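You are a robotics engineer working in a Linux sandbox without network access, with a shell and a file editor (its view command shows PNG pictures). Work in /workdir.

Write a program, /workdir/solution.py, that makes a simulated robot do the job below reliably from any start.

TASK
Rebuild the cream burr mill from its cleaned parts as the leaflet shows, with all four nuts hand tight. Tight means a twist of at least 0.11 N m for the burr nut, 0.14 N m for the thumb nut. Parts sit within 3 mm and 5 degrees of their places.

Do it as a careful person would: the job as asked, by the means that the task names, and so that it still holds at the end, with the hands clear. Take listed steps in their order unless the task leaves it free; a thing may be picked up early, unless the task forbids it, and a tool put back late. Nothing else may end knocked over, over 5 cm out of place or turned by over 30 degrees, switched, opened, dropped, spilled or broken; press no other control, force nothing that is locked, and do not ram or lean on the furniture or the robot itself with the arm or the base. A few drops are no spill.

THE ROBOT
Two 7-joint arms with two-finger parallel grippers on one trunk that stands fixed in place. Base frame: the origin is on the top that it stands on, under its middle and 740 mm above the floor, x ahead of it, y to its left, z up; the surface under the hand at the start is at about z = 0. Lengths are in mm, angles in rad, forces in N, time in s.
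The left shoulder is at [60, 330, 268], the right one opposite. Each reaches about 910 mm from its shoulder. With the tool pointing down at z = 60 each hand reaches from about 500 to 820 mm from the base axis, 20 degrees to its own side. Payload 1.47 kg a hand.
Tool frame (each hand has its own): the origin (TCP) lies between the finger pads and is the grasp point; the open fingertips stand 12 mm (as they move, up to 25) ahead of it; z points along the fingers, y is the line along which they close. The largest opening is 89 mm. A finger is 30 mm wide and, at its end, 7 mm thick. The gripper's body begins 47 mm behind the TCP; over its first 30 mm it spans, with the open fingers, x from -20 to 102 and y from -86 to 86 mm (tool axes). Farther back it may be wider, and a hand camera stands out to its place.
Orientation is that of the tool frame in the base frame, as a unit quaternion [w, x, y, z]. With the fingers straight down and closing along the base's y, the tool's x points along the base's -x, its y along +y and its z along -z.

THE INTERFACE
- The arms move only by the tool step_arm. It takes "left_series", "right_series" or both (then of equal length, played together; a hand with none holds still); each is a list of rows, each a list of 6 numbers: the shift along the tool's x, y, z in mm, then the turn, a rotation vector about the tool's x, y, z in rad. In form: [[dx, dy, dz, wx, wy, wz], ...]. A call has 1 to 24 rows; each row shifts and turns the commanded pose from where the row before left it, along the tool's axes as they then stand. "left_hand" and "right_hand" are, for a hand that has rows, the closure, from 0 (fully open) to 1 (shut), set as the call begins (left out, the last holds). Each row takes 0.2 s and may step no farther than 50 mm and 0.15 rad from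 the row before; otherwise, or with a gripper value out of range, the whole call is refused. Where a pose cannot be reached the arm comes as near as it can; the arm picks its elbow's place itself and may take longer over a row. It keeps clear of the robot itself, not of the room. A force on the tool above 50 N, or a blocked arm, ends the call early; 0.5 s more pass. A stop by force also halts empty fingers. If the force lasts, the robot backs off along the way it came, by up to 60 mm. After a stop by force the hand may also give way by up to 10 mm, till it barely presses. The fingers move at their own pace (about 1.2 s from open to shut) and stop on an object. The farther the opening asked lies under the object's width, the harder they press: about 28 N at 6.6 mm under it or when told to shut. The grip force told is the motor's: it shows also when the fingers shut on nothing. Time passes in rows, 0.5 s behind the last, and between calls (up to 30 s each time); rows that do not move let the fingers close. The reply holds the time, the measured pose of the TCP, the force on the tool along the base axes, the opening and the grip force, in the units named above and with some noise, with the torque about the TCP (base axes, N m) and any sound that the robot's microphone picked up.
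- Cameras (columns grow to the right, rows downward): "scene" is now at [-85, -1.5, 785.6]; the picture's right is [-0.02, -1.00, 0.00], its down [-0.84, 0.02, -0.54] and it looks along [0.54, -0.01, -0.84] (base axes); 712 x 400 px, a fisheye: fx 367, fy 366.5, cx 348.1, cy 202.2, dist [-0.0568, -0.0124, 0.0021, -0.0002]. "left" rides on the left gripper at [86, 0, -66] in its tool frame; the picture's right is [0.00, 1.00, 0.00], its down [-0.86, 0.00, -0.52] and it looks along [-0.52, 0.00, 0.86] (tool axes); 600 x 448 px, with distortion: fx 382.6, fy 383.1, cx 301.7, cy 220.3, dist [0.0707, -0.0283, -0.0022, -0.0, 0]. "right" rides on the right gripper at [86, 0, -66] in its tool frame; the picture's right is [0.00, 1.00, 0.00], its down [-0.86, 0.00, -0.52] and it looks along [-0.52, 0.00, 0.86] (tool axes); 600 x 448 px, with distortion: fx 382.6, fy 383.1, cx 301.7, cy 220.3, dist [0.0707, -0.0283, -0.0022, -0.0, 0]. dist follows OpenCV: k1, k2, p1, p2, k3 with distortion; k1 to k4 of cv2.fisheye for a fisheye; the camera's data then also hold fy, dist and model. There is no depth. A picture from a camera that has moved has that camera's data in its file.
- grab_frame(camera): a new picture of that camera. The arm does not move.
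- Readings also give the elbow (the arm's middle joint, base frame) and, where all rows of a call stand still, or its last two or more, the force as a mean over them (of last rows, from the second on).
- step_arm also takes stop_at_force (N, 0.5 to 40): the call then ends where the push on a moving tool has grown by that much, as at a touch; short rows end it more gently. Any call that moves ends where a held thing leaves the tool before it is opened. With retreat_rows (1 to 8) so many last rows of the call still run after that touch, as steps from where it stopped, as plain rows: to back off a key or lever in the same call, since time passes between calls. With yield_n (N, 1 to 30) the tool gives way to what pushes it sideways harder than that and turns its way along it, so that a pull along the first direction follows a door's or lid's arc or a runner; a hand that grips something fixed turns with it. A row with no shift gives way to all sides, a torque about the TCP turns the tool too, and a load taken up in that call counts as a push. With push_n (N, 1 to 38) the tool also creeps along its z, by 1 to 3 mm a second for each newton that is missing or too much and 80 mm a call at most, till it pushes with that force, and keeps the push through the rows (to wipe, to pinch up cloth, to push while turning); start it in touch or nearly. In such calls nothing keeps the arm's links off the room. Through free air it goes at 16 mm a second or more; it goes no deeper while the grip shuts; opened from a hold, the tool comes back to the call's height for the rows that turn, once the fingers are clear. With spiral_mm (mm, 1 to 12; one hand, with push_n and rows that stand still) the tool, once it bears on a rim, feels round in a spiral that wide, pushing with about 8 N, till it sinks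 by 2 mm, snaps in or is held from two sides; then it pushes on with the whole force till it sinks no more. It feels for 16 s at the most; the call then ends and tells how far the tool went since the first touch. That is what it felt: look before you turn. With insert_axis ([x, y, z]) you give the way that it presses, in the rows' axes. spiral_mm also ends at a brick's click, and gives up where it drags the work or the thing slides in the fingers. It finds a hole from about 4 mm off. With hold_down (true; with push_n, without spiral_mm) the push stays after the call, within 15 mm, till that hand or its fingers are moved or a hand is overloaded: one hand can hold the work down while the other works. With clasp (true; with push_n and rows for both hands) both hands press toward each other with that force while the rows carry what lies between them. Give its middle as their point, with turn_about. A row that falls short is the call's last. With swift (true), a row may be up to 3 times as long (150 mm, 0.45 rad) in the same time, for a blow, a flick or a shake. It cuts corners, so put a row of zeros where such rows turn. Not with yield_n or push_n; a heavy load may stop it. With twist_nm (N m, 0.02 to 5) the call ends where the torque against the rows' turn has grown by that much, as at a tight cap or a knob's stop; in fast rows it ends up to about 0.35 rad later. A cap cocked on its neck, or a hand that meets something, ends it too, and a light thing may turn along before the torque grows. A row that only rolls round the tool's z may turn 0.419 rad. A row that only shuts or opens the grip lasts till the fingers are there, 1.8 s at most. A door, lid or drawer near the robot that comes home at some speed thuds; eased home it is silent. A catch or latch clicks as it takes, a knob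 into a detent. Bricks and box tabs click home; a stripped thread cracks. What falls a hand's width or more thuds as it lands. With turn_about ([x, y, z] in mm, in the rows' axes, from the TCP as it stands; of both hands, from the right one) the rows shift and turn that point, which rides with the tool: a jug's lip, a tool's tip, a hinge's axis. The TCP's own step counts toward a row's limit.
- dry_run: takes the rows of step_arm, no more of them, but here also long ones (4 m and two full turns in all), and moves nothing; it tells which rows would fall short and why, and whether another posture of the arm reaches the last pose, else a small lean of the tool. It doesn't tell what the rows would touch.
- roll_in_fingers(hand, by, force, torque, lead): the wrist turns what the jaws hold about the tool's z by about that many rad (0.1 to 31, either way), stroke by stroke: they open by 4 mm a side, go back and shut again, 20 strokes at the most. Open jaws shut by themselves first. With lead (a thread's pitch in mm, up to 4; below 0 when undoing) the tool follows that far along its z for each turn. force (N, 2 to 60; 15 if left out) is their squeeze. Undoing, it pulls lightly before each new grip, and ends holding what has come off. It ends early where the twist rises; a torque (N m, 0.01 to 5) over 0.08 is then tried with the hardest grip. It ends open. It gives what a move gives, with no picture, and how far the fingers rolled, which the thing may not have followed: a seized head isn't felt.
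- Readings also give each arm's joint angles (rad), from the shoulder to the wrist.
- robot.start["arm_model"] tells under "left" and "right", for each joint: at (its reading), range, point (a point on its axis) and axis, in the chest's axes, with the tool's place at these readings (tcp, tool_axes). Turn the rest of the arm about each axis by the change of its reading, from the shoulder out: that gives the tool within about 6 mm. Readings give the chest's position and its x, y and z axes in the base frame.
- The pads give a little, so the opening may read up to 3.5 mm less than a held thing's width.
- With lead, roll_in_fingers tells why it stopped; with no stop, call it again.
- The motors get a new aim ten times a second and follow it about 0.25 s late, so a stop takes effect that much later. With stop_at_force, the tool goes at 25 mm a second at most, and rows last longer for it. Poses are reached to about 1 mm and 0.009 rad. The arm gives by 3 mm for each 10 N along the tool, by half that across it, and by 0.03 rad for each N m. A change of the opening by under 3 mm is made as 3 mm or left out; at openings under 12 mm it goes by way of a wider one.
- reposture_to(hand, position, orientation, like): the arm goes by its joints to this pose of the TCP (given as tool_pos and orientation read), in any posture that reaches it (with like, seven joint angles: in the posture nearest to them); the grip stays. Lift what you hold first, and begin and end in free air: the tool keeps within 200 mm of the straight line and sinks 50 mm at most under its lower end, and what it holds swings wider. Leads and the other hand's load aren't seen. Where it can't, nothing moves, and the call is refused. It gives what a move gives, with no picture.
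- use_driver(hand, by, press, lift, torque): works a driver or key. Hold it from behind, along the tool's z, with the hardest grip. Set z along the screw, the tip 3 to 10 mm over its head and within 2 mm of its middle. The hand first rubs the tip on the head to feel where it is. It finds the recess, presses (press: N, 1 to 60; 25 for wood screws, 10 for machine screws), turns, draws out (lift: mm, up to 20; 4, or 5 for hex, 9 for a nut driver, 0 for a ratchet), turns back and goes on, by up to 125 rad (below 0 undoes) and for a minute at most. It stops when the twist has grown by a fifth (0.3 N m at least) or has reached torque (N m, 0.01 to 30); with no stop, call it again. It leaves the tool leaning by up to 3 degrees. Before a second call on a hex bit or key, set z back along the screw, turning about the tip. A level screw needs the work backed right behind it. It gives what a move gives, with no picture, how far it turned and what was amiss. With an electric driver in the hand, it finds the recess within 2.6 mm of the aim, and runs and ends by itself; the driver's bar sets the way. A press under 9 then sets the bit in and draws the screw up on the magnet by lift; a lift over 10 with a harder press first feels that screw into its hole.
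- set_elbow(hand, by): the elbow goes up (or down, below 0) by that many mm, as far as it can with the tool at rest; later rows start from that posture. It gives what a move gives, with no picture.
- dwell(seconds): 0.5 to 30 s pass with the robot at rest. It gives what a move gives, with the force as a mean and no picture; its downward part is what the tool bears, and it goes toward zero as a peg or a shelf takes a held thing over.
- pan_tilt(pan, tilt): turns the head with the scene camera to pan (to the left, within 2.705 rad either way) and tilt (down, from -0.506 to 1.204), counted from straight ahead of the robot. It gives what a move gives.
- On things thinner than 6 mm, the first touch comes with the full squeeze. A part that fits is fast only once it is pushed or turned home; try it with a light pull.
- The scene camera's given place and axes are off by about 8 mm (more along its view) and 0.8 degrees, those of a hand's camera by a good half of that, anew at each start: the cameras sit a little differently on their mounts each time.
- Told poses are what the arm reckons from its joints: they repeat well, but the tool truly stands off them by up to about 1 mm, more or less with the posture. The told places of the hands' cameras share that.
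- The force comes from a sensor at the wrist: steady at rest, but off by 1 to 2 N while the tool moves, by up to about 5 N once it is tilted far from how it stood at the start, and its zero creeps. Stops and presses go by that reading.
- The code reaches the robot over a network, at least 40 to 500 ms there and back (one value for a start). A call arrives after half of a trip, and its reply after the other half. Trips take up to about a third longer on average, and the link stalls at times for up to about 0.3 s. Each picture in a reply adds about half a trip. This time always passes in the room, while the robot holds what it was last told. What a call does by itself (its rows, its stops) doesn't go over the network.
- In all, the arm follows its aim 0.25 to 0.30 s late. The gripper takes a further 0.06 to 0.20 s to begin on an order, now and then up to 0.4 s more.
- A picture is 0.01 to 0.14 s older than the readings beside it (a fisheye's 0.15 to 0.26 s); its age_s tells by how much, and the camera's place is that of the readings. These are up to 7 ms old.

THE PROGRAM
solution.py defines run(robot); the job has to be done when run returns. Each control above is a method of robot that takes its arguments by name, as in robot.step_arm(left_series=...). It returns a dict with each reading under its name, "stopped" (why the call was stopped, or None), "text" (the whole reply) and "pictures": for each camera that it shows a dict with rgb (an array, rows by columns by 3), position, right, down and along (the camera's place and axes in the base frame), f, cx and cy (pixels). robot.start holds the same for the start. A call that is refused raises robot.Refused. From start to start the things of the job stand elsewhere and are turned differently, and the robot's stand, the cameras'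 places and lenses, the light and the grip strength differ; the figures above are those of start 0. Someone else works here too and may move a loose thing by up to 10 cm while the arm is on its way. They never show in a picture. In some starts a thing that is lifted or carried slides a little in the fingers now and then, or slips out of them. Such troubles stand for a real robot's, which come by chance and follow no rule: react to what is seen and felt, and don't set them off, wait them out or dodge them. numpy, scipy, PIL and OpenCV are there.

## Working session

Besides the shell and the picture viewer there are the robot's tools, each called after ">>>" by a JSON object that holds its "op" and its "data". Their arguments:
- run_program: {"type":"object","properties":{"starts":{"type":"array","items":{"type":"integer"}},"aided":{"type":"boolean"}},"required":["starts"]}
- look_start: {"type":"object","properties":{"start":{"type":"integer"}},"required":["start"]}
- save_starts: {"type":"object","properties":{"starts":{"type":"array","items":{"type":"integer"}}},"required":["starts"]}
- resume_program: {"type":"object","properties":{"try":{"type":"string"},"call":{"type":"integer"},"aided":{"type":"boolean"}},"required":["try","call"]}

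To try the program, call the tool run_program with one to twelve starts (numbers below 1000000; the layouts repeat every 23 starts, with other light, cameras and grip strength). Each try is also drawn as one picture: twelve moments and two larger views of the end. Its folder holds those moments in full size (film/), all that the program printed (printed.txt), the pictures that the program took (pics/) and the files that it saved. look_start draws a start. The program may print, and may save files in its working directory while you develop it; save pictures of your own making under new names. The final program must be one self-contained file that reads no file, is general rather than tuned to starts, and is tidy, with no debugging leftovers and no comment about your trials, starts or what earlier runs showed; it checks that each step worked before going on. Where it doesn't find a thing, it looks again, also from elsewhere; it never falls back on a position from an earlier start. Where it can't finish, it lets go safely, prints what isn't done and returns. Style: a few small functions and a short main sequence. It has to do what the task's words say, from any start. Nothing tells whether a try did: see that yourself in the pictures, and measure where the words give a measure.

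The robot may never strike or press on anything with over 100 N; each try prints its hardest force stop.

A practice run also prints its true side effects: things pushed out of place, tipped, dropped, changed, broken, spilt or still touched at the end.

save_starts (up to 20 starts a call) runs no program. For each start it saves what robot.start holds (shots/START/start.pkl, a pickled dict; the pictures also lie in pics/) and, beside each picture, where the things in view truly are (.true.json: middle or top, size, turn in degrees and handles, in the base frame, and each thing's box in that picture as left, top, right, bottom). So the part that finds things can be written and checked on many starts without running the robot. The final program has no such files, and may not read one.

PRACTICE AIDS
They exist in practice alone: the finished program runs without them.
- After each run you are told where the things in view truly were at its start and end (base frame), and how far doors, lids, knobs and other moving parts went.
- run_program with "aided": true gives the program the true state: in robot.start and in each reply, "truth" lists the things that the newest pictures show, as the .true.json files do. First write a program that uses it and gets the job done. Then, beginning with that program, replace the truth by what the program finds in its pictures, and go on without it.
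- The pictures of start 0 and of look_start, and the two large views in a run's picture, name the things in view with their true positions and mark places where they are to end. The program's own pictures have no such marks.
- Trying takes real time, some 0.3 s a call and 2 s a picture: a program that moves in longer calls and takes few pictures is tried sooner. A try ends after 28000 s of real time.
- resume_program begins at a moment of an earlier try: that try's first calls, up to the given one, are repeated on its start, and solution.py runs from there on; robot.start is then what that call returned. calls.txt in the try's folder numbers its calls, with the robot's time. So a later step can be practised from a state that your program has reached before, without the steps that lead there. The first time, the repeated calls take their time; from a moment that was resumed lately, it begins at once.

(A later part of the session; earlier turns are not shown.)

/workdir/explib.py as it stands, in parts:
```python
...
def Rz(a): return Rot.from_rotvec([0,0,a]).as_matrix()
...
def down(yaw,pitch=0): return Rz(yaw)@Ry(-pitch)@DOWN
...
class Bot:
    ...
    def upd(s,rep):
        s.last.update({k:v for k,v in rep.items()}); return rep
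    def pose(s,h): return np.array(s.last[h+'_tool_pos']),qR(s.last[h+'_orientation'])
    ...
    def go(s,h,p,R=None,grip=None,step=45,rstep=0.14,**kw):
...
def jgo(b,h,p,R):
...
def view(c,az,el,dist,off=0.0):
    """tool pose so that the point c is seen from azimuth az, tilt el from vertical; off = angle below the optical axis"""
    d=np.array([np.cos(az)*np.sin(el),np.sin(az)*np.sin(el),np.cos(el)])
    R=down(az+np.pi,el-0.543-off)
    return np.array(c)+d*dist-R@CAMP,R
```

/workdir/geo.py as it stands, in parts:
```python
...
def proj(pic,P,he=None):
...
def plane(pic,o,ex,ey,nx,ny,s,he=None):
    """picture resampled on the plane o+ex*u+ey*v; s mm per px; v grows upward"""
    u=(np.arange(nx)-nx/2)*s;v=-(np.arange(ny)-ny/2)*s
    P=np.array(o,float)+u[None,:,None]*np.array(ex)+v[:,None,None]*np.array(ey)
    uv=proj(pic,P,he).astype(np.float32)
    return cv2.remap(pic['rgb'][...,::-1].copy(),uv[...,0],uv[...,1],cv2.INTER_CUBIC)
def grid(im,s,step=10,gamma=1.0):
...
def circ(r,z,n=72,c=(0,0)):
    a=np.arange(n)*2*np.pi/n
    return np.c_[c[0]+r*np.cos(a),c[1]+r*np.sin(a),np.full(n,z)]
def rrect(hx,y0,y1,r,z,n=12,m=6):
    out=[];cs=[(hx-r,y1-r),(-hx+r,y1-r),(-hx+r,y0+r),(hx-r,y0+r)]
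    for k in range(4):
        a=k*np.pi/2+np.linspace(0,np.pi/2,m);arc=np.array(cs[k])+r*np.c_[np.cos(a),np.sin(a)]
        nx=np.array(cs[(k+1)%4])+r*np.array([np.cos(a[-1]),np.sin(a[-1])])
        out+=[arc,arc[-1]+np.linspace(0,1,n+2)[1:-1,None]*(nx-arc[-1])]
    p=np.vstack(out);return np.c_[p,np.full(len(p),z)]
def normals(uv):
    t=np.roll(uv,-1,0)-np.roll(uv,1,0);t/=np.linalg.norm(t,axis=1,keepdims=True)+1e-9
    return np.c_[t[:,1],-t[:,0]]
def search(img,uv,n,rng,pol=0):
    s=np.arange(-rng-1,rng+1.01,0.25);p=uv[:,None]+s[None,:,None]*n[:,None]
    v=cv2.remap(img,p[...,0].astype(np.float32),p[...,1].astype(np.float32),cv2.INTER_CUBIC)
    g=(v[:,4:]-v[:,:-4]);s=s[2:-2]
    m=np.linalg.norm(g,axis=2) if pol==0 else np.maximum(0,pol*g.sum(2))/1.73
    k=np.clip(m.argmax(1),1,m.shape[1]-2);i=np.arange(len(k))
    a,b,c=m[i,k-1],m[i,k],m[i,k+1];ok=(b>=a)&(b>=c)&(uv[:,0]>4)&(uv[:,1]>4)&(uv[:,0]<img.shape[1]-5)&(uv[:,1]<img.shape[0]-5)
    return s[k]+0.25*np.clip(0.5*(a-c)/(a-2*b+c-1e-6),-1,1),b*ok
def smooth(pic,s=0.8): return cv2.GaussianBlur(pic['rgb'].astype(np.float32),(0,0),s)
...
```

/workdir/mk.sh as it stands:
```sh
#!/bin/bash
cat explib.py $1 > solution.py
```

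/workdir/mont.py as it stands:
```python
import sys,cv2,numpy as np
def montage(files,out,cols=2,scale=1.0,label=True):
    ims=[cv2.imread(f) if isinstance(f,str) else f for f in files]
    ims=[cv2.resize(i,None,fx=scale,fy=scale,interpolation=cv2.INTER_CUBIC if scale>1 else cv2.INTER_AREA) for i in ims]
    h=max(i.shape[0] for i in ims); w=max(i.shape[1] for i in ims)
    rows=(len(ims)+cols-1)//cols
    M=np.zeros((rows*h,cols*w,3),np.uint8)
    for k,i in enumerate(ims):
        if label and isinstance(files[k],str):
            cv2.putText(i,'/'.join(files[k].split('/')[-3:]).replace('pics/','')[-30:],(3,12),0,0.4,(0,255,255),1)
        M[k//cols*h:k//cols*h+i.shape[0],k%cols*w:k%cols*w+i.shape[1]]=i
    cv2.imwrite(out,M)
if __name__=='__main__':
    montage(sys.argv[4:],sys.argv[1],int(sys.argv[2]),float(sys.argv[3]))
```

```bash
cd /workdir; cat > m2.py <<'E'
from geo import *
from mont import montage
P=pickle.load(open('runs/005_start2/pics.pkl','rb'))
M=[p[1] for p in P if p[0]=='milltop']+[p[1] for p in P if p[0]=='millfront']
side=[0]*13+[1]*4
I=[smooth(m) for m in M]
G=dict(x=446.6,y=-225.7,yaw=np.radians(-105.7),hx=56,y0=-56,y1=58,cr=14,zt=124,zb=122,ri=27.3,ro=30.2,zr=139.4,bx=62,by0=-129,by1=65,br=14,bz=8,cy=-91,cri=28,cro=30,cz=11,
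  sr=43,sz=160,shz=171)
names=list(G);ng=len(G)
def curves(g,k):
    g=dict(zip(names,g))
    cam=Rz(g['yaw']).T@(M[k]['position']-[g['x'],g['y'],0])
    def near(c):
        t=np.roll(c,-1,0)-np.roll(c,1,0);n=np.c_[t[:,1],-t[:,0]];n/=np.linalg.norm(n,axis=1,keepdims=True)
        return ((cam[:2]-c[:,:2])*n).sum(1)
    def clear(c):
        ok=np.ones(len(c),bool)
        for s in np.linspace(0.01,0.8,60):
            p=c+s*(cam-c);ok&=~((abs(p[:,0])<59)&(p[:,1]>-59)&(p[:,1]<61)&(p[:,2]<127))
        return ok
    top=rrect(g['hx'],g['y0'],g['y1'],g['cr'],g['zt']);bot=top*[1,1,0]+[0,0,g['zb']]
    bt=rrect(g['bx'],g['by0'],g['by1'],g['br'],g['bz'],20);bb=bt*[1,1,0]
    a=np.ones(72,bool)
    C=[(top,1,near(top)<0),(bot,1,near(bot)>0),(circ(g['ri'],g['zr']),1,a),(circ(g['ro'],g['zr']),-1,a),(bt,1,(near(bt)<0)&clear(bt)),(bb,1,(near(bb)>0)&clear(bb))]
    return [(c@Rz(g['yaw']).T+[g['x'],g['y'],0],p,v) for c,p,v in C]
def curves_fast(g):
    g=dict(zip(names,g))
    top=rrect(g['hx'],g['y0'],g['y1'],g['cr'],g['zt']);bot=top*[1,1,0]+[0,0,g['zb']]
    bt=rrect(g['bx'],g['by0'],g['by1'],g['br'],g['bz'],20);bb=bt*[1,1,0]
    return [c@Rz(g['yaw']).T+[g['x'],g['y'],0] for c in (top,bot,circ(g['ri'],g['zr']),circ(g['ro'],g['zr']),bt,bb)]
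x=np.r_[np.zeros(12),list(G.values()),np.zeros(3*len(M))];o=12+ng
def he(x,k): return x[6*side[k]:6*side[k]+6]
def pr(x,k,c): return proj(M[k],c+x[o+3*k:o+3+3*k],he(x,k))
x0=x.copy()
for rng in (8,5,3,2):
    obs=[]
    for k in range(len(M)):
        for j,(c,pol,vis) in enumerate(curves(x[12:o],k)):
            uv=pr(x,k,c);n=normals(uv)
            if ((uv-uv.mean(0))*n).sum()<0:n=-n
            s,w=search(I[k],uv,n,rng,pol);ok=(w>8)&vis&~((uv[:,1]>295)&((uv[:,0]<160)|(uv[:,0]>440)))
            if ok.any(): obs.append((k,j,ok,n[ok],(uv+s[:,None]*n)[ok]))
    def res(x):
        C=curves_fast(x[12:o])
        return np.concatenate([((pr(x,k,C[j][ok])-t)*n).sum(1) for k,j,ok,n,t in obs]+[x[o:]*1.0,x[:12]*np.tile([.1,.1,.1,20,20,20],2),(x-x0)[12:o]*0.01])
    r=least_squares(res,x,loss='soft_l1',f_scale=0.4,x_scale=np.r_[np.tile([1,1,1,.005,.005,.005],2),1,1,.01,np.ones(len(x)-15)],max_nfev=12);x=r.x
    print(rng,np.median(abs(r.fun)),x[:3],np.degrees(x[3:6]),x[6:9],np.degrees(x[9:12]))
print(dict(zip(names,x[12:o].round(2).tolist())),np.degrees(x[14]))
print(x[o:].reshape(-1,3).T)
pickle.dump((x,o),open('ba2.pkl','wb'))
# rectified views of the front
Rm=Rz(x[14]);c=np.r_[x[12:14],0]
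ims=[grid(plane(M[k],c+Rm@[0,yy,90]+x[o+3*k:o+3+3*k],Rm[:,0],[0,0,1],500,500,0.14,he(x,k)),0.14,5,0.5) for k,yy in ((15,-56),(15,-65),(14,-65))]
ims+=[grid(plane(M[k],c+Rm@[0,yy,z]+x[o+3*k:o+3+3*k],Rm[:,0],Rm[:,1],500,500,0.14,he(x,k)),0.14,5,0.45) for k,yy,z in ((12,-60,100),(12,-90,11),(15,-90,11))]
montage(ims,'v/a.png',3,1)
E
time python3 m2.py
```

```text
8 0.34622034555671527 [-0.47 -2.8   0.6 ] [-0.41  0.09  0.08] [-2.38 -2.15 -1.07] [-0.27  0.93 -0.73]
5 0.34291596584528466 [-0.94 -3.1   2.31] [-0.38  0.21 -0.08] [-2.73 -1.84  0.66] [-0.22  0.99 -0.93]
3 0.32952152110441324 [-1.06 -3.76  3.28] [-0.39  0.25 -0.13] [-2.62 -2.51  1.85] [-0.27  0.96 -0.93]
2 0.30634487882821504 [-1.07 -4.68  4.77] [-0.38  0.25 -0.12] [-2.28 -3.63  2.86] [-0.22  0.91 -0.82]
{'x': 446.72, 'y': -225.71, 'yaw': -1.84, 'hx': 55.65, 'y0': -55.69, 'y1': 57.77, 'cr': 13.89, 'zt': 119.89, 'zb': 116.56, 'ri': 27.33, 'ro': 30.38, 'zr': 135.11, 'bx': 61.3, 'by0': -129.68, 'by1': 62.86, 'br': 15.88, 'bz': 9.19, 'cy': -91.0, 'cri': 28.0, 'cro': 30.0, 'cz': 11.0, 'sr': 43.0, 'sz': 160.0, 'shz': 171.0} -105.36680128213358
[[-0.01  0.01 -0.15 -0.12 -0.19  0.04 -0.13  0.21 -0.23 -0.18 -0.43  0.76  0.51 -0.14  0.72  1.08 -0.39]
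 [-0.08  0.1  -0.23  0.2   0.3   0.27 -0.08  0.04  0.15 -0.03 -0.65 -0.35 -0.09  0.28 -0.05 -1.57  1.01]
 [ 0.23  0.13 -0.71 -0.45 -0.05 -0.07  0.26  0.2   0.32 -0.09 -0.5   0.4   0.26  0.14  0.13 -0.2   0.21]]
real	0m11.650s
user	0m14.147s
sys	0m0.184s
```

View /workdir/v/a.png

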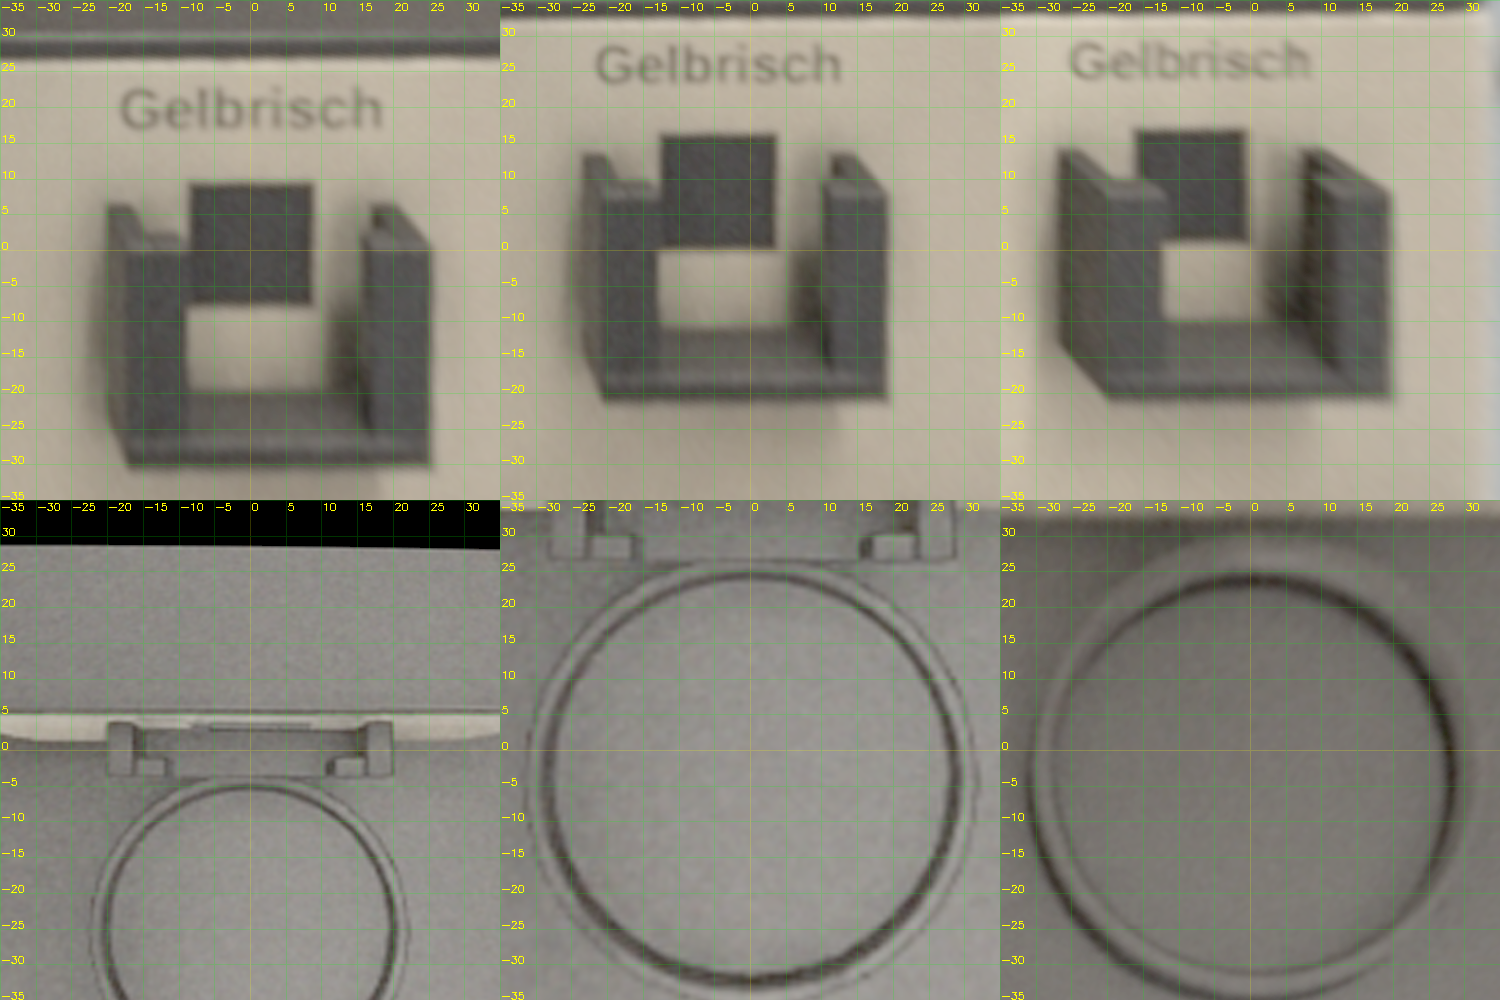

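```bash
cd /workdir
cat > e3.py <<'E'
def hand(b,h,c,n=1):
    return b.upd(b.r.step_arm(**{h+'_series':[[0,0,0,0,0,0]]*n,h+'_hand':c}))
def touch(b,h,d,f=4,step=2):
    n=int(np.ceil(d/step))
    rep=b.upd(b.r.step_arm(**{h+'_series':[[0,0,d/n,0,0,0]]*n},stop_at_force=f))
    r2=b.upd(b.r.dwell(seconds=0.5))
    print('touch',rep['stopped'],rep[h+'_tool_pos'],rep[h+'_ft_force'],r2[h+'_tool_pos'],r2[h+'_ft_force'])
def run(robot):
    b=Bot(robot); P=[]
    def snap(name,h):
        rep=robot.grab_frame(camera=h)
        P.append((name,rep['pictures'][h],dict(rep,pictures=None)))
    h='right'
    jgo(b,'left',[330,250,350],down(2.))
    jgo(b,h,[260,-280,200],down(2.))
    for c in (0.1,0.2,0.3,0.4,0.5,0.6,0.7,0.8,0.9,1.0):
        rep=hand(b,h,c); print(c,rep['clock'],rep['right_finger_gap'],rep['right_gripper_force'])
        if c in (0.3,0.6,0.8,1.0): snap('fingers',h)
    b.go(h,[260,-280,35]); touch(b,h,20); b.go(h,[260,-280,220])
    Rm=Rz(np.radians(-105.6));m=np.array([446.6,-225.7,0])
    R=down(np.radians(-105.6+90))
    R=down(np.radians(-105.6+270))
    for p in ([0,0,171],[0,43,160],[0,-43,125],[0,-29,140],[0,-93,10]):
        q=m+Rm@p
        jgo(b,h,[q[0],q[1],220],R); b.go(h,q+[0,0,36]); print(p); touch(b,h,22); b.go(h,[q[0],q[1],220])
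    hand(b,h,0)
    gap=lambda g:1-g/89
    for h,v,sg,parts in (('right','left',1,(('sweeper',317,-91,5,18),('cone',184,-222,3,32),('ring',232,-391,6,49),('carrier',354,-415,5,62),('spacer',448,-506,5,14),('thumb',374,-593,14,22))),
                    ('left','right',-1,(('nut',177,42,7,21),('stopper',328,176,19,18),('tube',422,234,40,58),('chute',544,-63,15,24)))):
        jgo(b,v,[300,sg*200,400],down(sg*-2.5))
        for name,x,y,z,w in parts:
            az=np.arctan2(y+330*sg,x-60)
            yaw=az+np.pi+sg*0.8
            if name=='carrier': yaw=np.radians(48+90)
            if name=='chute': yaw=np.radians(77+90)
            if name in('spacer','thumb'): yaw=np.radians(90)
            R=down(yaw)
            jgo(b,h,[x,y,230],R); hand(b,h,gap(min(89,w+20)))
            b.go(h,[x,y,z+24+60]); snap(name+'_above',h)
            b.go(h,[x,y,z+24],step=20); snap(name+'_at',h)
            rep=hand(b,h,gap(w-9),2); print(name,rep[h+'_finger_gap'],rep[h+'_gripper_force'],rep[h+'_ft_force'])
            b.go(h,[x,y,230]); 
            c=np.array([330,-60.*sg,350])
            jgo(b,h,c,down(sg*np.pi/2)); snap(name+'_held',h)
            for el,daz in ((1.57,0),(2.05,0)):
                p,Rv=view(c-[0,0,24],sg*np.pi/2+daz,el,135,-0.15)
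                if jgo(b,v,p,Rv): snap(name+'_side',v)
            b.go(v,b.pose(v)[0]+[0,sg*60,40])
            jgo(b,h,[x,y,230],R); b.go(h,[x,y,z+24+10]); touch(b,h,14); hand(b,h,gap(min(89,w+15))); b.go(h,[x,y,230])
    pickle.dump(P,open('pics.pkl','wb'))
E
./mk.sh e3.py
```

```text
(no output)
```

>>> {"op": "run_program", "data": {"starts": [2], "aided": true}}

```text
start 2: the program ran to its end; ended at 431 s after 254 calls; force stops 1, the hardest at 120 N; side effects: none; picture: runs/006_start2/film.png
truly, at the start (base frame, mm): burr mill middle [416.0, -218.0, 86.0], turned -106.0 degrees; dosing cup middle [135.0, -108.0, 26.0], turned -9.0 degrees; chute middle [544.0, -63.0, 17.0], turned 77.0 degrees; sweeper wheel middle [317.0, -91.0, 7.0], turned -90.0 degrees; cone burr middle [184.0, -222.0, 10.0], turned 46.0 degrees; burr carrier middle [354.0, -415.0, 8.0], turned 48.0 degrees; spacer middle [448.0, -506.0, 8.0], turned 155.0 degrees; bean tube middle [422.0, 234.0, 35.0], turned -76.0 degrees; bean tube stopper middle [328.0, 176.0, 15.0], turned 106.0 degrees; burr nut middle [177.0, 42.0, 9.0], turned 14.0 degrees; thumb nut middle [374.0, -593.0, 13.0], turned 116.0 degrees; thumb nut middle [363.0, -646.0, 13.0], turned 77.0 degrees; leaflet middle [583.0, -607.0, 133.0], turned -93.0 degrees
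truly, at the end (base frame, mm): burr mill middle [415.0, -218.0, 86.0], turned -106.0 degrees; dosing cup middle [135.0, -108.0, 26.0], turned -9.0 degrees; chute middle [545.0, -64.0, 17.0], turned 77.0 degrees; sweeper wheel middle [318.0, -91.0, 7.0], turned -89.0 degrees; cone burr middle [206.0, -171.0, 10.0], turned 48.0 degrees; burr carrier middle [355.0, -415.0, 8.0], turned 48.0 degrees; ring burr middle [233.0, -392.0, 11.0], turned 110.0 degrees; spacer middle [168.0, -386.0, 8.0], turned -153.0 degrees; bean tube middle [422.0, 235.0, 35.0], turned -75.0 degrees; bean tube stopper middle [329.0, 175.0, 15.0], turned 107.0 degrees; burr nut middle [177.0, 41.0, 9.0], turned 15.0 degrees; thumb nut middle [180.0, -692.0, 13.0], turned 106.0 degrees; thumb nut middle [374.0, -592.0, 13.0], turned 116.0 degrees; thumb nut middle [363.0, -646.0, 13.0], turned 77.0 degrees
ommanded pose now lies on the row's line, as far along as the tool got [176.5, 41.8, 30.6] [0.5, 0.2, 0.6] [176.5, 41.9, 30.6] [0.3, 0.1, 0.6]
jgo left [328. 176. 230.] dq [ 0.    0.   -0.   -0.    0.    0.   -0.01] dp [ 0.2  0.6 -0.3] t 1.8 None
stopper 20.1 24.6 [0.6, 0.0, 0.0]
jgo left [330.  60. 350.] dq [-0.03 -0.    0.03 -0.    0.01  0.   -0.01] dp [-0.2  0.   0.3] t 4.7 None
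refused [330.    18.95 380.2 ] it found no way there; nothing moved
jgo right [330.    -1.44 355.12] dq [ 0.02 -0.   -0.02  0.   -0.   -0.01  0.  ] dp [-0.7   0.34 -0.12] t 2.1 None
jgo left [328. 176. 230.] dq [ 0. -0. -0.  0.  0. -0.  0.] dp [ 0.3  0.3 -0.2] t 4.6 None
touch stopped in row 7 (left hand): the force on the tool changed by as much as was asked; the commanded pose now lies on the row's line, as far along as the tool got [328.3, 176.0, 42.6] [0.3, -0.1, 0.8] [328.4, 175.9, 42.6] [0.3, 0.4, 0.7]
jgo left [422. 234. 230.] dq [ 0.    0.   -0.   -0.01  0.    0.01 -0.01] dp [ 0.4  0.  -0.2] t 1.4 None
tube 57.5 27.0 [0.2, -0.7, 0.5]
jgo left [330.  60. 350.] dq [-0.01  0.01  0.01 -0.01  0.    0.01 -0.01] dp [ 0.  -0.2 -0.2] t 4.6 None
refused [330.    18.95 380.2 ] it found no way there; nothing moved
jgo right [330.    -1.44 355.12] dq [ 0.03 -0.   -0.02 -0.   -0.   -0.01 -0.  ] dp [ 0.1   0.14 -0.52] t 2.3 None
jgo left [422. 234. 230.] dq [ 0.01 -0.   -0.01  0.   -0.   -0.    0.  ] dp [-0.1 -0.1 -0.3] t 4.7 None
touch stopped in row 7 (left hand): the force on the tool changed by as much as was asked; the commanded pose now lies on the row's line, as far along as the tool got [421.4, 234.4, 63.6] [0.5, 0.3, 0.7] [421.4, 234.4, 63.6] [0.3, 0.3, 0.7]
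jgo left [544. -63. 230.] dq [-0.02  0.    0.03 -0.   -0.02  0.    0.01] dp [-0.7 -0.3  0. ] t 2.7 None
chute 22.1 27.1 [-0.4, -0.3, 2.8]
off left [544. -63. 230.] 2.1470910553583873 0.001999415589584885
jgo left [330.  60. 350.] dq [-0.05  0.    0.04 -0.    0.02  0.   -0.01] dp [-0.3 -0.2 -0.1] t 3.3 None
refused [330.    18.95 380.2 ] it found no way there; nothing moved
jgo right [330.    -1.44 355.12] dq [ 0.03 -0.   -0.03 -0.   -0.   -0.02 -0.  ] dp [0.2  0.34 0.38] t 2.2 None
jgo left [544. -63. 230.] dq [-0.01  0.    0.01 -0.   -0.01  0.    0.01] dp [ 0.1 -0.2  0.1] t 3.2 None
touch stopped in row 7 (left hand): the force on the tool changed by as much as was asked; the commanded pose now lies on the row's line, as far along as the tool got [544.5, -63.7, 39.8] [0.5, -0.1, 0.9] [544.5, -63.8, 39.8] [0.8, -0.2, 0.6]
```

```bash
cd /workdir; grep -v '^jgo' $(ls -d runs/* | tail -1)/printed.txt | cut -c1-250
```

```text
0.1 6.5 79.9 0.1
0.2 8.0 70.7 0.1
0.3 9.2 61.9 0.1
0.4 11.2 52.7 0.1
0.5 12.8 44.9 0.0
0.6 14.1 36.0 0.0
0.7 16.0 26.9 0.1
0.8 17.3 18.0 0.0
0.9 19.3 8.2 0.0
1.0 20.6 0.0 23.0
touch stopped in row 8 (right hand): the force on the tool changed by as much as was asked; the commanded pose now lies on the row's line, as far along as the tool got [259.6, -280.6, 24.0] [-0.5, 0.1, 1.0] [259.6, -280.6, 24.0] [-0.1, 0.0, 0.4]
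[0, 0, 171]
touch stopped in row 9 (right hand): the force on the tool changed by as much as was asked; the commanded pose now lies on the row's line, as far along as the tool got [446.4, -225.7, 195.0] [-0.5, -0.4, 0.6] [446.6, -225.7, 195.0] [0.0, -0.1, 0.2]
[0, 43, 160]
touch stopped in row 10 (right hand): the force on the tool changed by as much as was asked; the commanded pose now lies on the row's line, as far along as the tool got [488.0, -237.3, 182.1] [0.0, 0.0, 0.2] [487.8, -237.3, 182.1] [-0.2, -0.3, 0.3]
off right [ 405.18 -214.14  161.  ] 3.6889878794885416 0.003451780998549474
[0, -43, 125]
touch stopped in row 2 (right hand): the force on the tool changed by as much as was asked; the commanded pose now lies on the row's line, as far along as the tool got [406.1, -213.9, 164.5] [-0.2, -0.2, 1.0] [404.9, -214.3, 164.6] [0.1, -0.2, 0.4]
[0, -29, 140]
touch stopped in row 9 (right hand): the force on the tool changed by as much as was asked; the commanded pose now lies on the row's line, as far along as the tool got [418.5, -217.7, 164.6] [-0.6, -0.4, 1.0] [418.5, -217.8, 164.6] [-0.2, -0.2, 0.2]
STOP stopped in row 4 (right hand): the force on the tool passed its limit at 120 N (the readings are from after the stop); the commanded pose is now the measured one
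off right [ 357.03 -200.69   46.  ] 51.41697984931404 0.06599213630929054
[0, -93, 10]
touch stopped in row 3 (right hand): the force on the tool changed by as much as was asked; the commanded pose now lies on the row's line, as far along as the tool got [370.9, -196.9, 95.6] [-0.8, 0.0, 0.1] [370.9, -197.0, 95.5] [-0.2, -0.1, 0.2]
off right [317. -91.  29.] 2.0124611797498093 0.0040002706941425666
sweeper 18.0 21.2 [-0.6, -0.2, 7.1]
touch stopped in row 6 (right hand): the force on the tool changed by as much as was asked; the commanded pose now lies on the row's line, as far along as the tool got [317.1, -91.3, 31.8] [0.0, -0.1, 0.4] [317.2, -91.3, 31.8] [-0.2, -0.2, 0.1]
off right [ 184. -222.   27.] 30.637885044500052 0.005998719410110512
cone 23.1 0.0 [-0.2, -0.1, -0.1]
off right [ 184. -222.   37.] 20.946837470128994 0.010104813596560685
touch None [186.2, -219.8, 48.2] [0.0, -0.3, -0.1] [186.1, -219.8, 48.3] [-0.3, -0.4, -0.2]
ring 49.0 22.9 [0.2, 0.0, -0.1]
touch stopped in row 7 (right hand): the force on the tool changed by as much as was asked; the commanded pose now lies on the row's line, as far along as the tool got [232.3, -391.7, 30.3] [-0.1, 0.0, 0.1] [232.3, -391.7, 30.3] [0.0, -0.3, 0.0]
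carrier 58.1 16.5 [-0.2, -0.3, -0.1]
touch stopped in row 7 (right hand): the force on the tool changed by as much as was asked; the commanded pose now lies on the row's line, as far along as the tool got [354.5, -414.8, 28.6] [-0.4, 0.1, 0.4] [354.6, -414.8, 28.6] [-0.3, -0.1, -0.2]
off right [ 448. -506.   89.] 2.3021728866442666 0.0
spacer 12.9 18.3 [-0.2, 0.1, -0.2]
touch stopped in row 7 (right hand): the force on the tool changed by as much as was asked; the commanded pose now lies on the row's line, as far along as the tool got [448.7, -505.2, 28.7] [-0.4, 0.0, 0.2] [448.8, -505.2, 28.7] [-0.1, 0.1, 0.0]
thumb 22.1 27.9 [-0.2, -0.1, 0.1]
touch stopped in row 7 (right hand): the force on the tool changed by as much as was asked; the commanded pose now lies on the row's line, as far along as the tool got [374.4, -592.6, 37.4] [-0.2, 0.1, 0.4] [374.3, -592.6, 37.4] [-0.1, -0.2, 0.2]
nut 20.7 27.4 [0.3, -0.1, 0.6]
refused [330.    18.95 380.2 ] it found no way there; nothing moved
touch stopped in row 7 (left hand): the force on the tool changed by as much as was asked; the commanded pose now lies on the row's line, as far along as the tool got [176.5, 41.8, 30.6] [0.5, 0.2, 0.6] [176.5, 41.9, 30.6] [0.3, 0.1, 0.6]
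stopper 20.1 24.6 [0.6, 0.0, 0.0]
refused [330.    18.95 380.2 ] it found no way there; nothing moved
touch stopped in row 7 (left hand): the force on the tool changed by as much as was asked; the commanded pose now lies on the row's line, as far along as the tool got [328.3, 176.0, 42.6] [0.3, -0.1, 0.8] [328.4, 175.9, 42.6] [0.3, 0.4, 0.7]
tube 57.5 27.0 [0.2, -0.7, 0.5]
refused [330.    18.95 380.2 ] it found no way there; nothing moved
touch stopped in row 7 (left hand): the force on the tool changed by as much as was asked; the commanded pose now lies on the row's line, as far along as the tool got [421.4, 234.4, 63.6] [0.5, 0.3, 0.7] [421.4, 234.4, 63.6] [0.3, 0.3, 0.7]
chute 22.1 27.1 [-0.4, -0.3, 2.8]
off left [544. -63. 230.] 2.1470910553583873 0.001999415589584885
refused [330.    18.95 380.2 ] it found no way there; nothing moved
touch stopped in row 7 (left hand): the force on the tool changed by as much as was asked; the commanded pose now lies on the row's line, as far along as the tool got [544.5, -63.7, 39.8] [0.5, -0.1, 0.9] [544.5, -63.8, 39.8] [0.8, -0.2, 0.6]
```

```bash
cd /workdir
grep refused runs/006_start2/printed.txt | head -3; python3 - <<'E'
from geo import *
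from mont import montage
P=pickle.load(open('runs/006_start2/pics.pkl','rb'))
print([p[0] for p in P])
S=[p for p in P if p[0].endswith('side') and not p[0].startswith('cone')]
ims=[]
for n,pic,rep in S:
    h='right' if n.split('_')[0] in('sweeper','ring','carrier','spacer','thumb') else 'left'
    c=np.array(rep[h+'_tool_pos'])
    sg=1 if h=='right' else -1
    ims.append(grid(plane(pic,c-[0,0,15],[-sg,0,0],[0,0,1],520,400,0.17),0.17,5,0.55))
montage(ims,'v/a.png',3,1)
E
```

```text
refused [330.    18.95 380.2 ] it found no way there; nothing moved
refused [330.    18.95 380.2 ] it found no way there; nothing moved
refused [330.    18.95 380.2 ] it found no way there; nothing moved
['fingers', 'fingers', 'fingers', 'fingers', 'sweeper_above', 'sweeper_at', 'sweeper_held', 'sweeper_side', 'sweeper_side', 'cone_above', 'cone_at', 'cone_held', 'cone_side', 'cone_side', 'ring_above', 'ring_at', 'ring_held', 'ring_side', 'ring_side', 'carrier_above', 'carrier_at', 'carrier_held', 'carrier_side', 'carrier_side', 'spacer_above', 'spacer_at', 'spacer_held', 'spacer_side', 'spacer_side', 'thumb_above', 'thumb_at', 'thumb_held', 'thumb_side', 'thumb_side', 'nut_above', 'nut_at', 'nut_held', 'nut_side', 'stopper_above', 'stopper_at', 'stopper_held', 'stopper_side', 'tube_above', 'tube_at', 'tube_held', 'tube_side', 'chute_above', 'chute_at', 'chute_held', 'chute_side']Traceback (most recent call last):
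  File "<stdin>", line 9, in <module>
KeyError: 'right_tool_pos'
```

View /workdir/v/a.png

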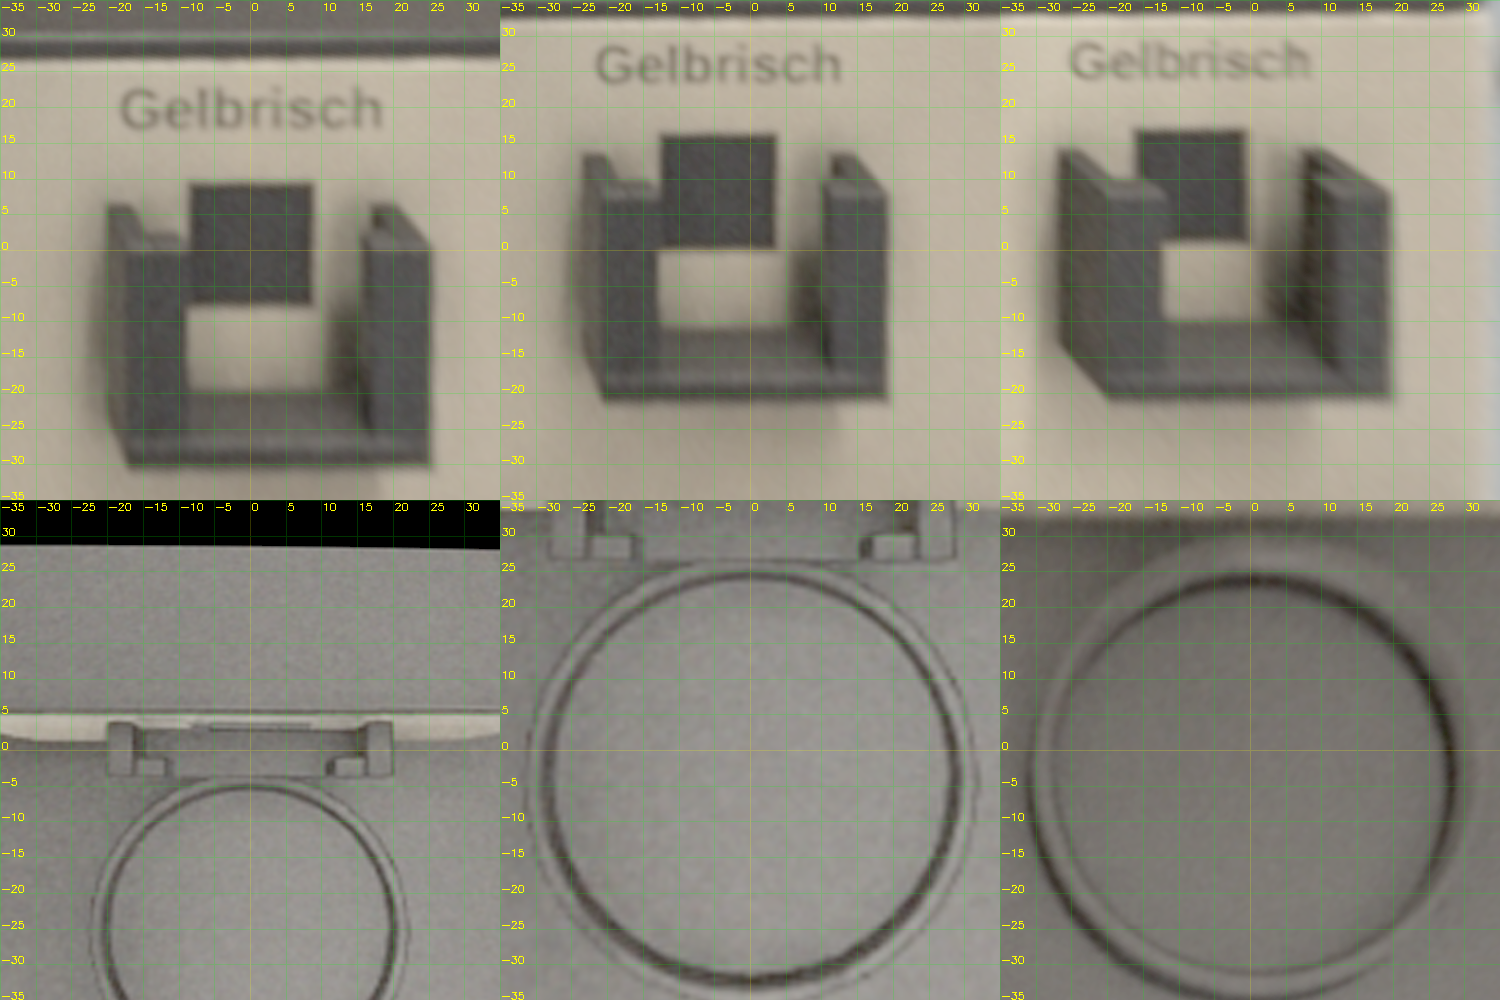

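```bash
cd /workdir; python3 - <<'E'
from geo import *
from mont import montage
P=pickle.load(open('runs/006_start2/pics.pkl','rb'))
print(P[0][2].keys(), P[0][2]['text'][:300])
S=[p for p in P if p[0].endswith('side') and not p[0].startswith('cone')]
ims=[]
for n,pic,rep in S:
    h='right' if n.split('_')[0] in('sweeper','ring','carrier','spacer','thumb') else 'left'
    sg=1 if h=='right' else -1
    c=np.array([330,-60*sg,350.])
    ims.append(grid(plane(pic,c-[0,0,20+(15 if 'tube' in n else 0)],[-sg,0,0],[0,0,1],440,340,0.18),0.18,5,0.55))
montage(ims,'v/a.png',4,1)
E
```

```text
dict_keys(['stopped', 'text', 'taken', 'truth', 'pictures']) taken
```

View /workdir/v/a.png

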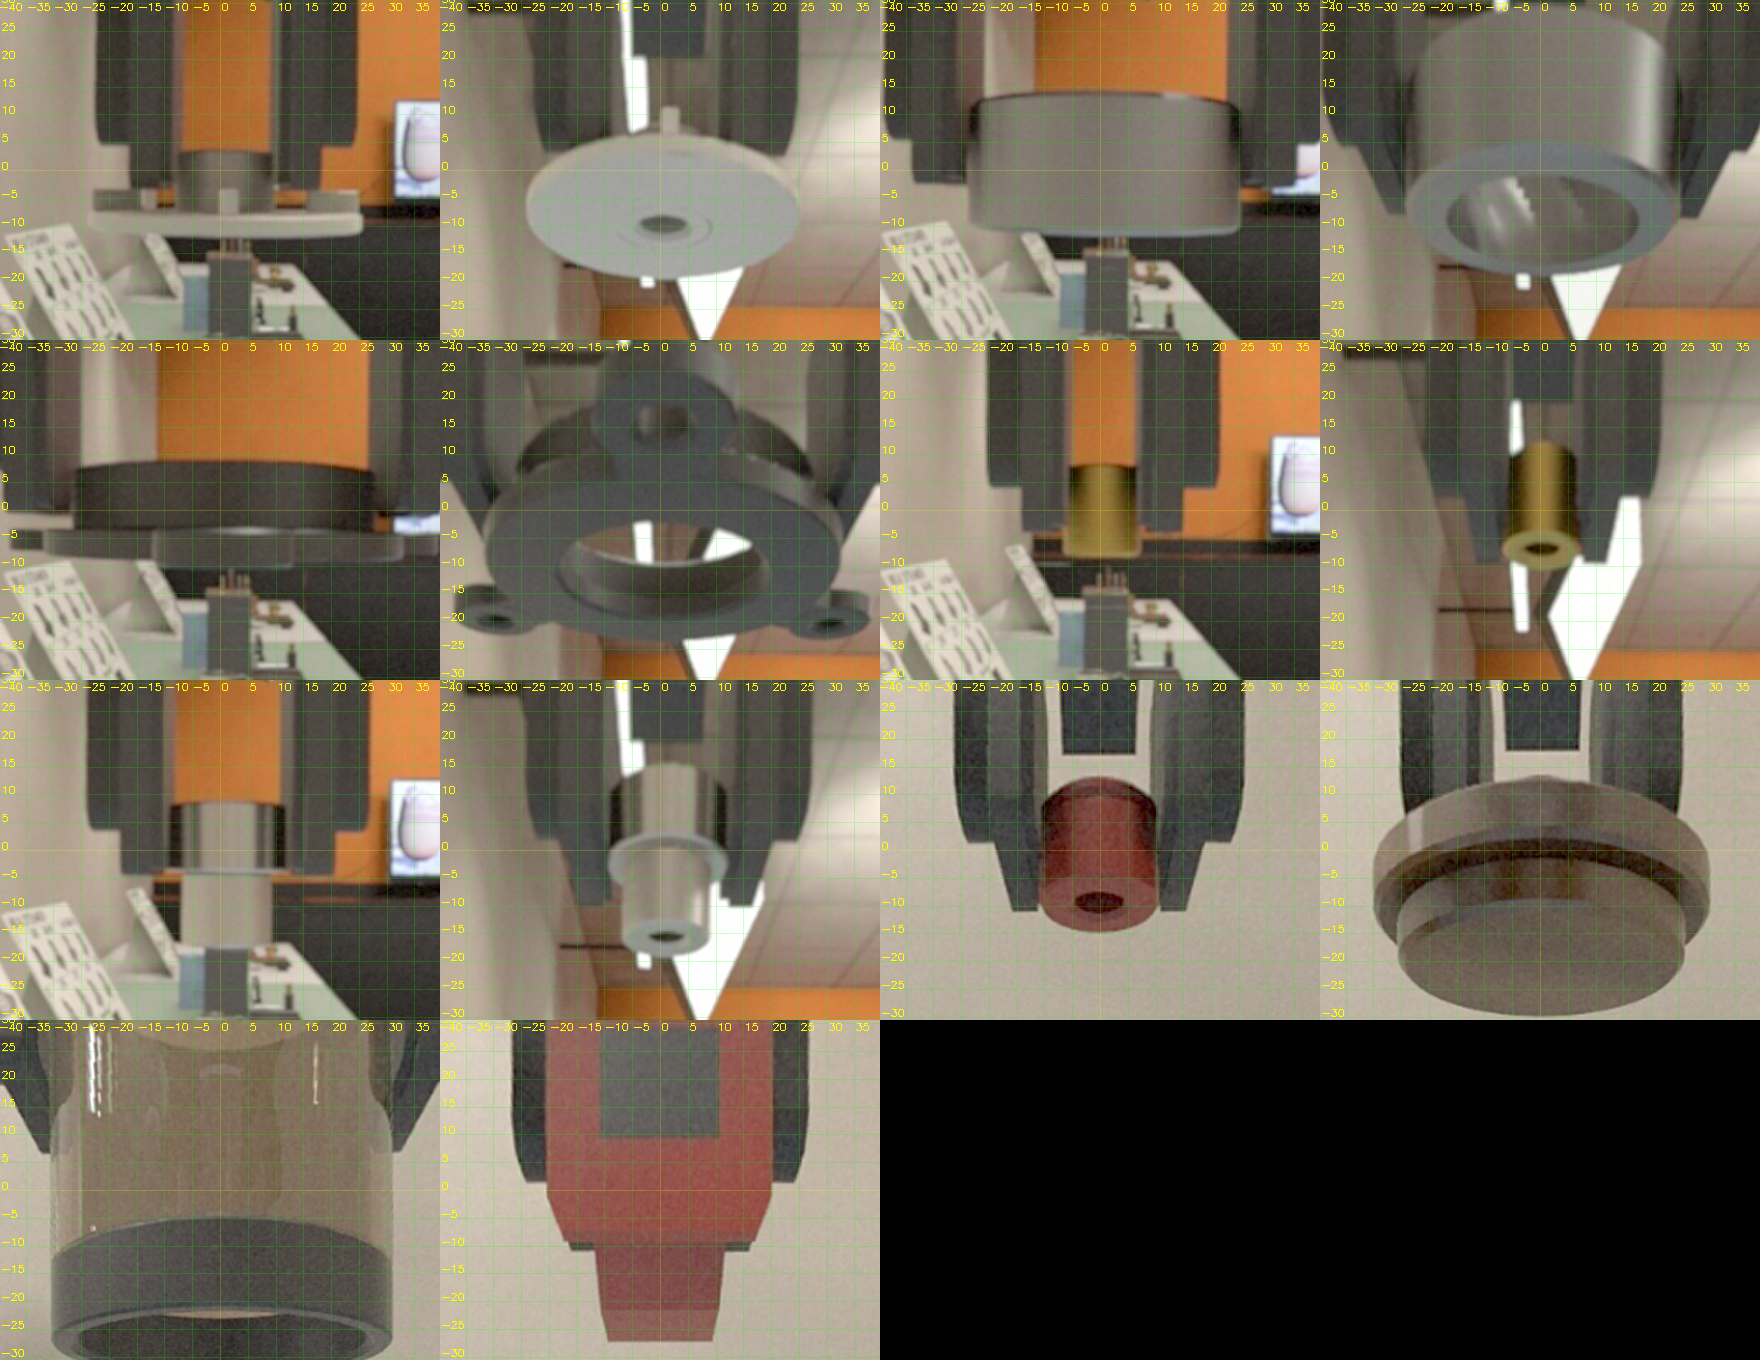

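```bash
cd /workdir
python3 - <<'E'
from geo import *
from mont import montage
P=pickle.load(open('runs/006_start2/pics.pkl','rb'))
ims=[]
for n in 'sweeper ring carrier spacer thumb nut stopper tube chute'.split():
    for s in ('above','held'):
        pic=[p[1] for p in P if p[0]==n+'_'+s][0]
        im=pic['rgb'][:,100:500,::-1] 
        ims.append((255*(im[60:]/255.)**0.7).astype(np.uint8))
montage(ims,'v/a.png',6,0.8)
E
```

```text
(no output)
```

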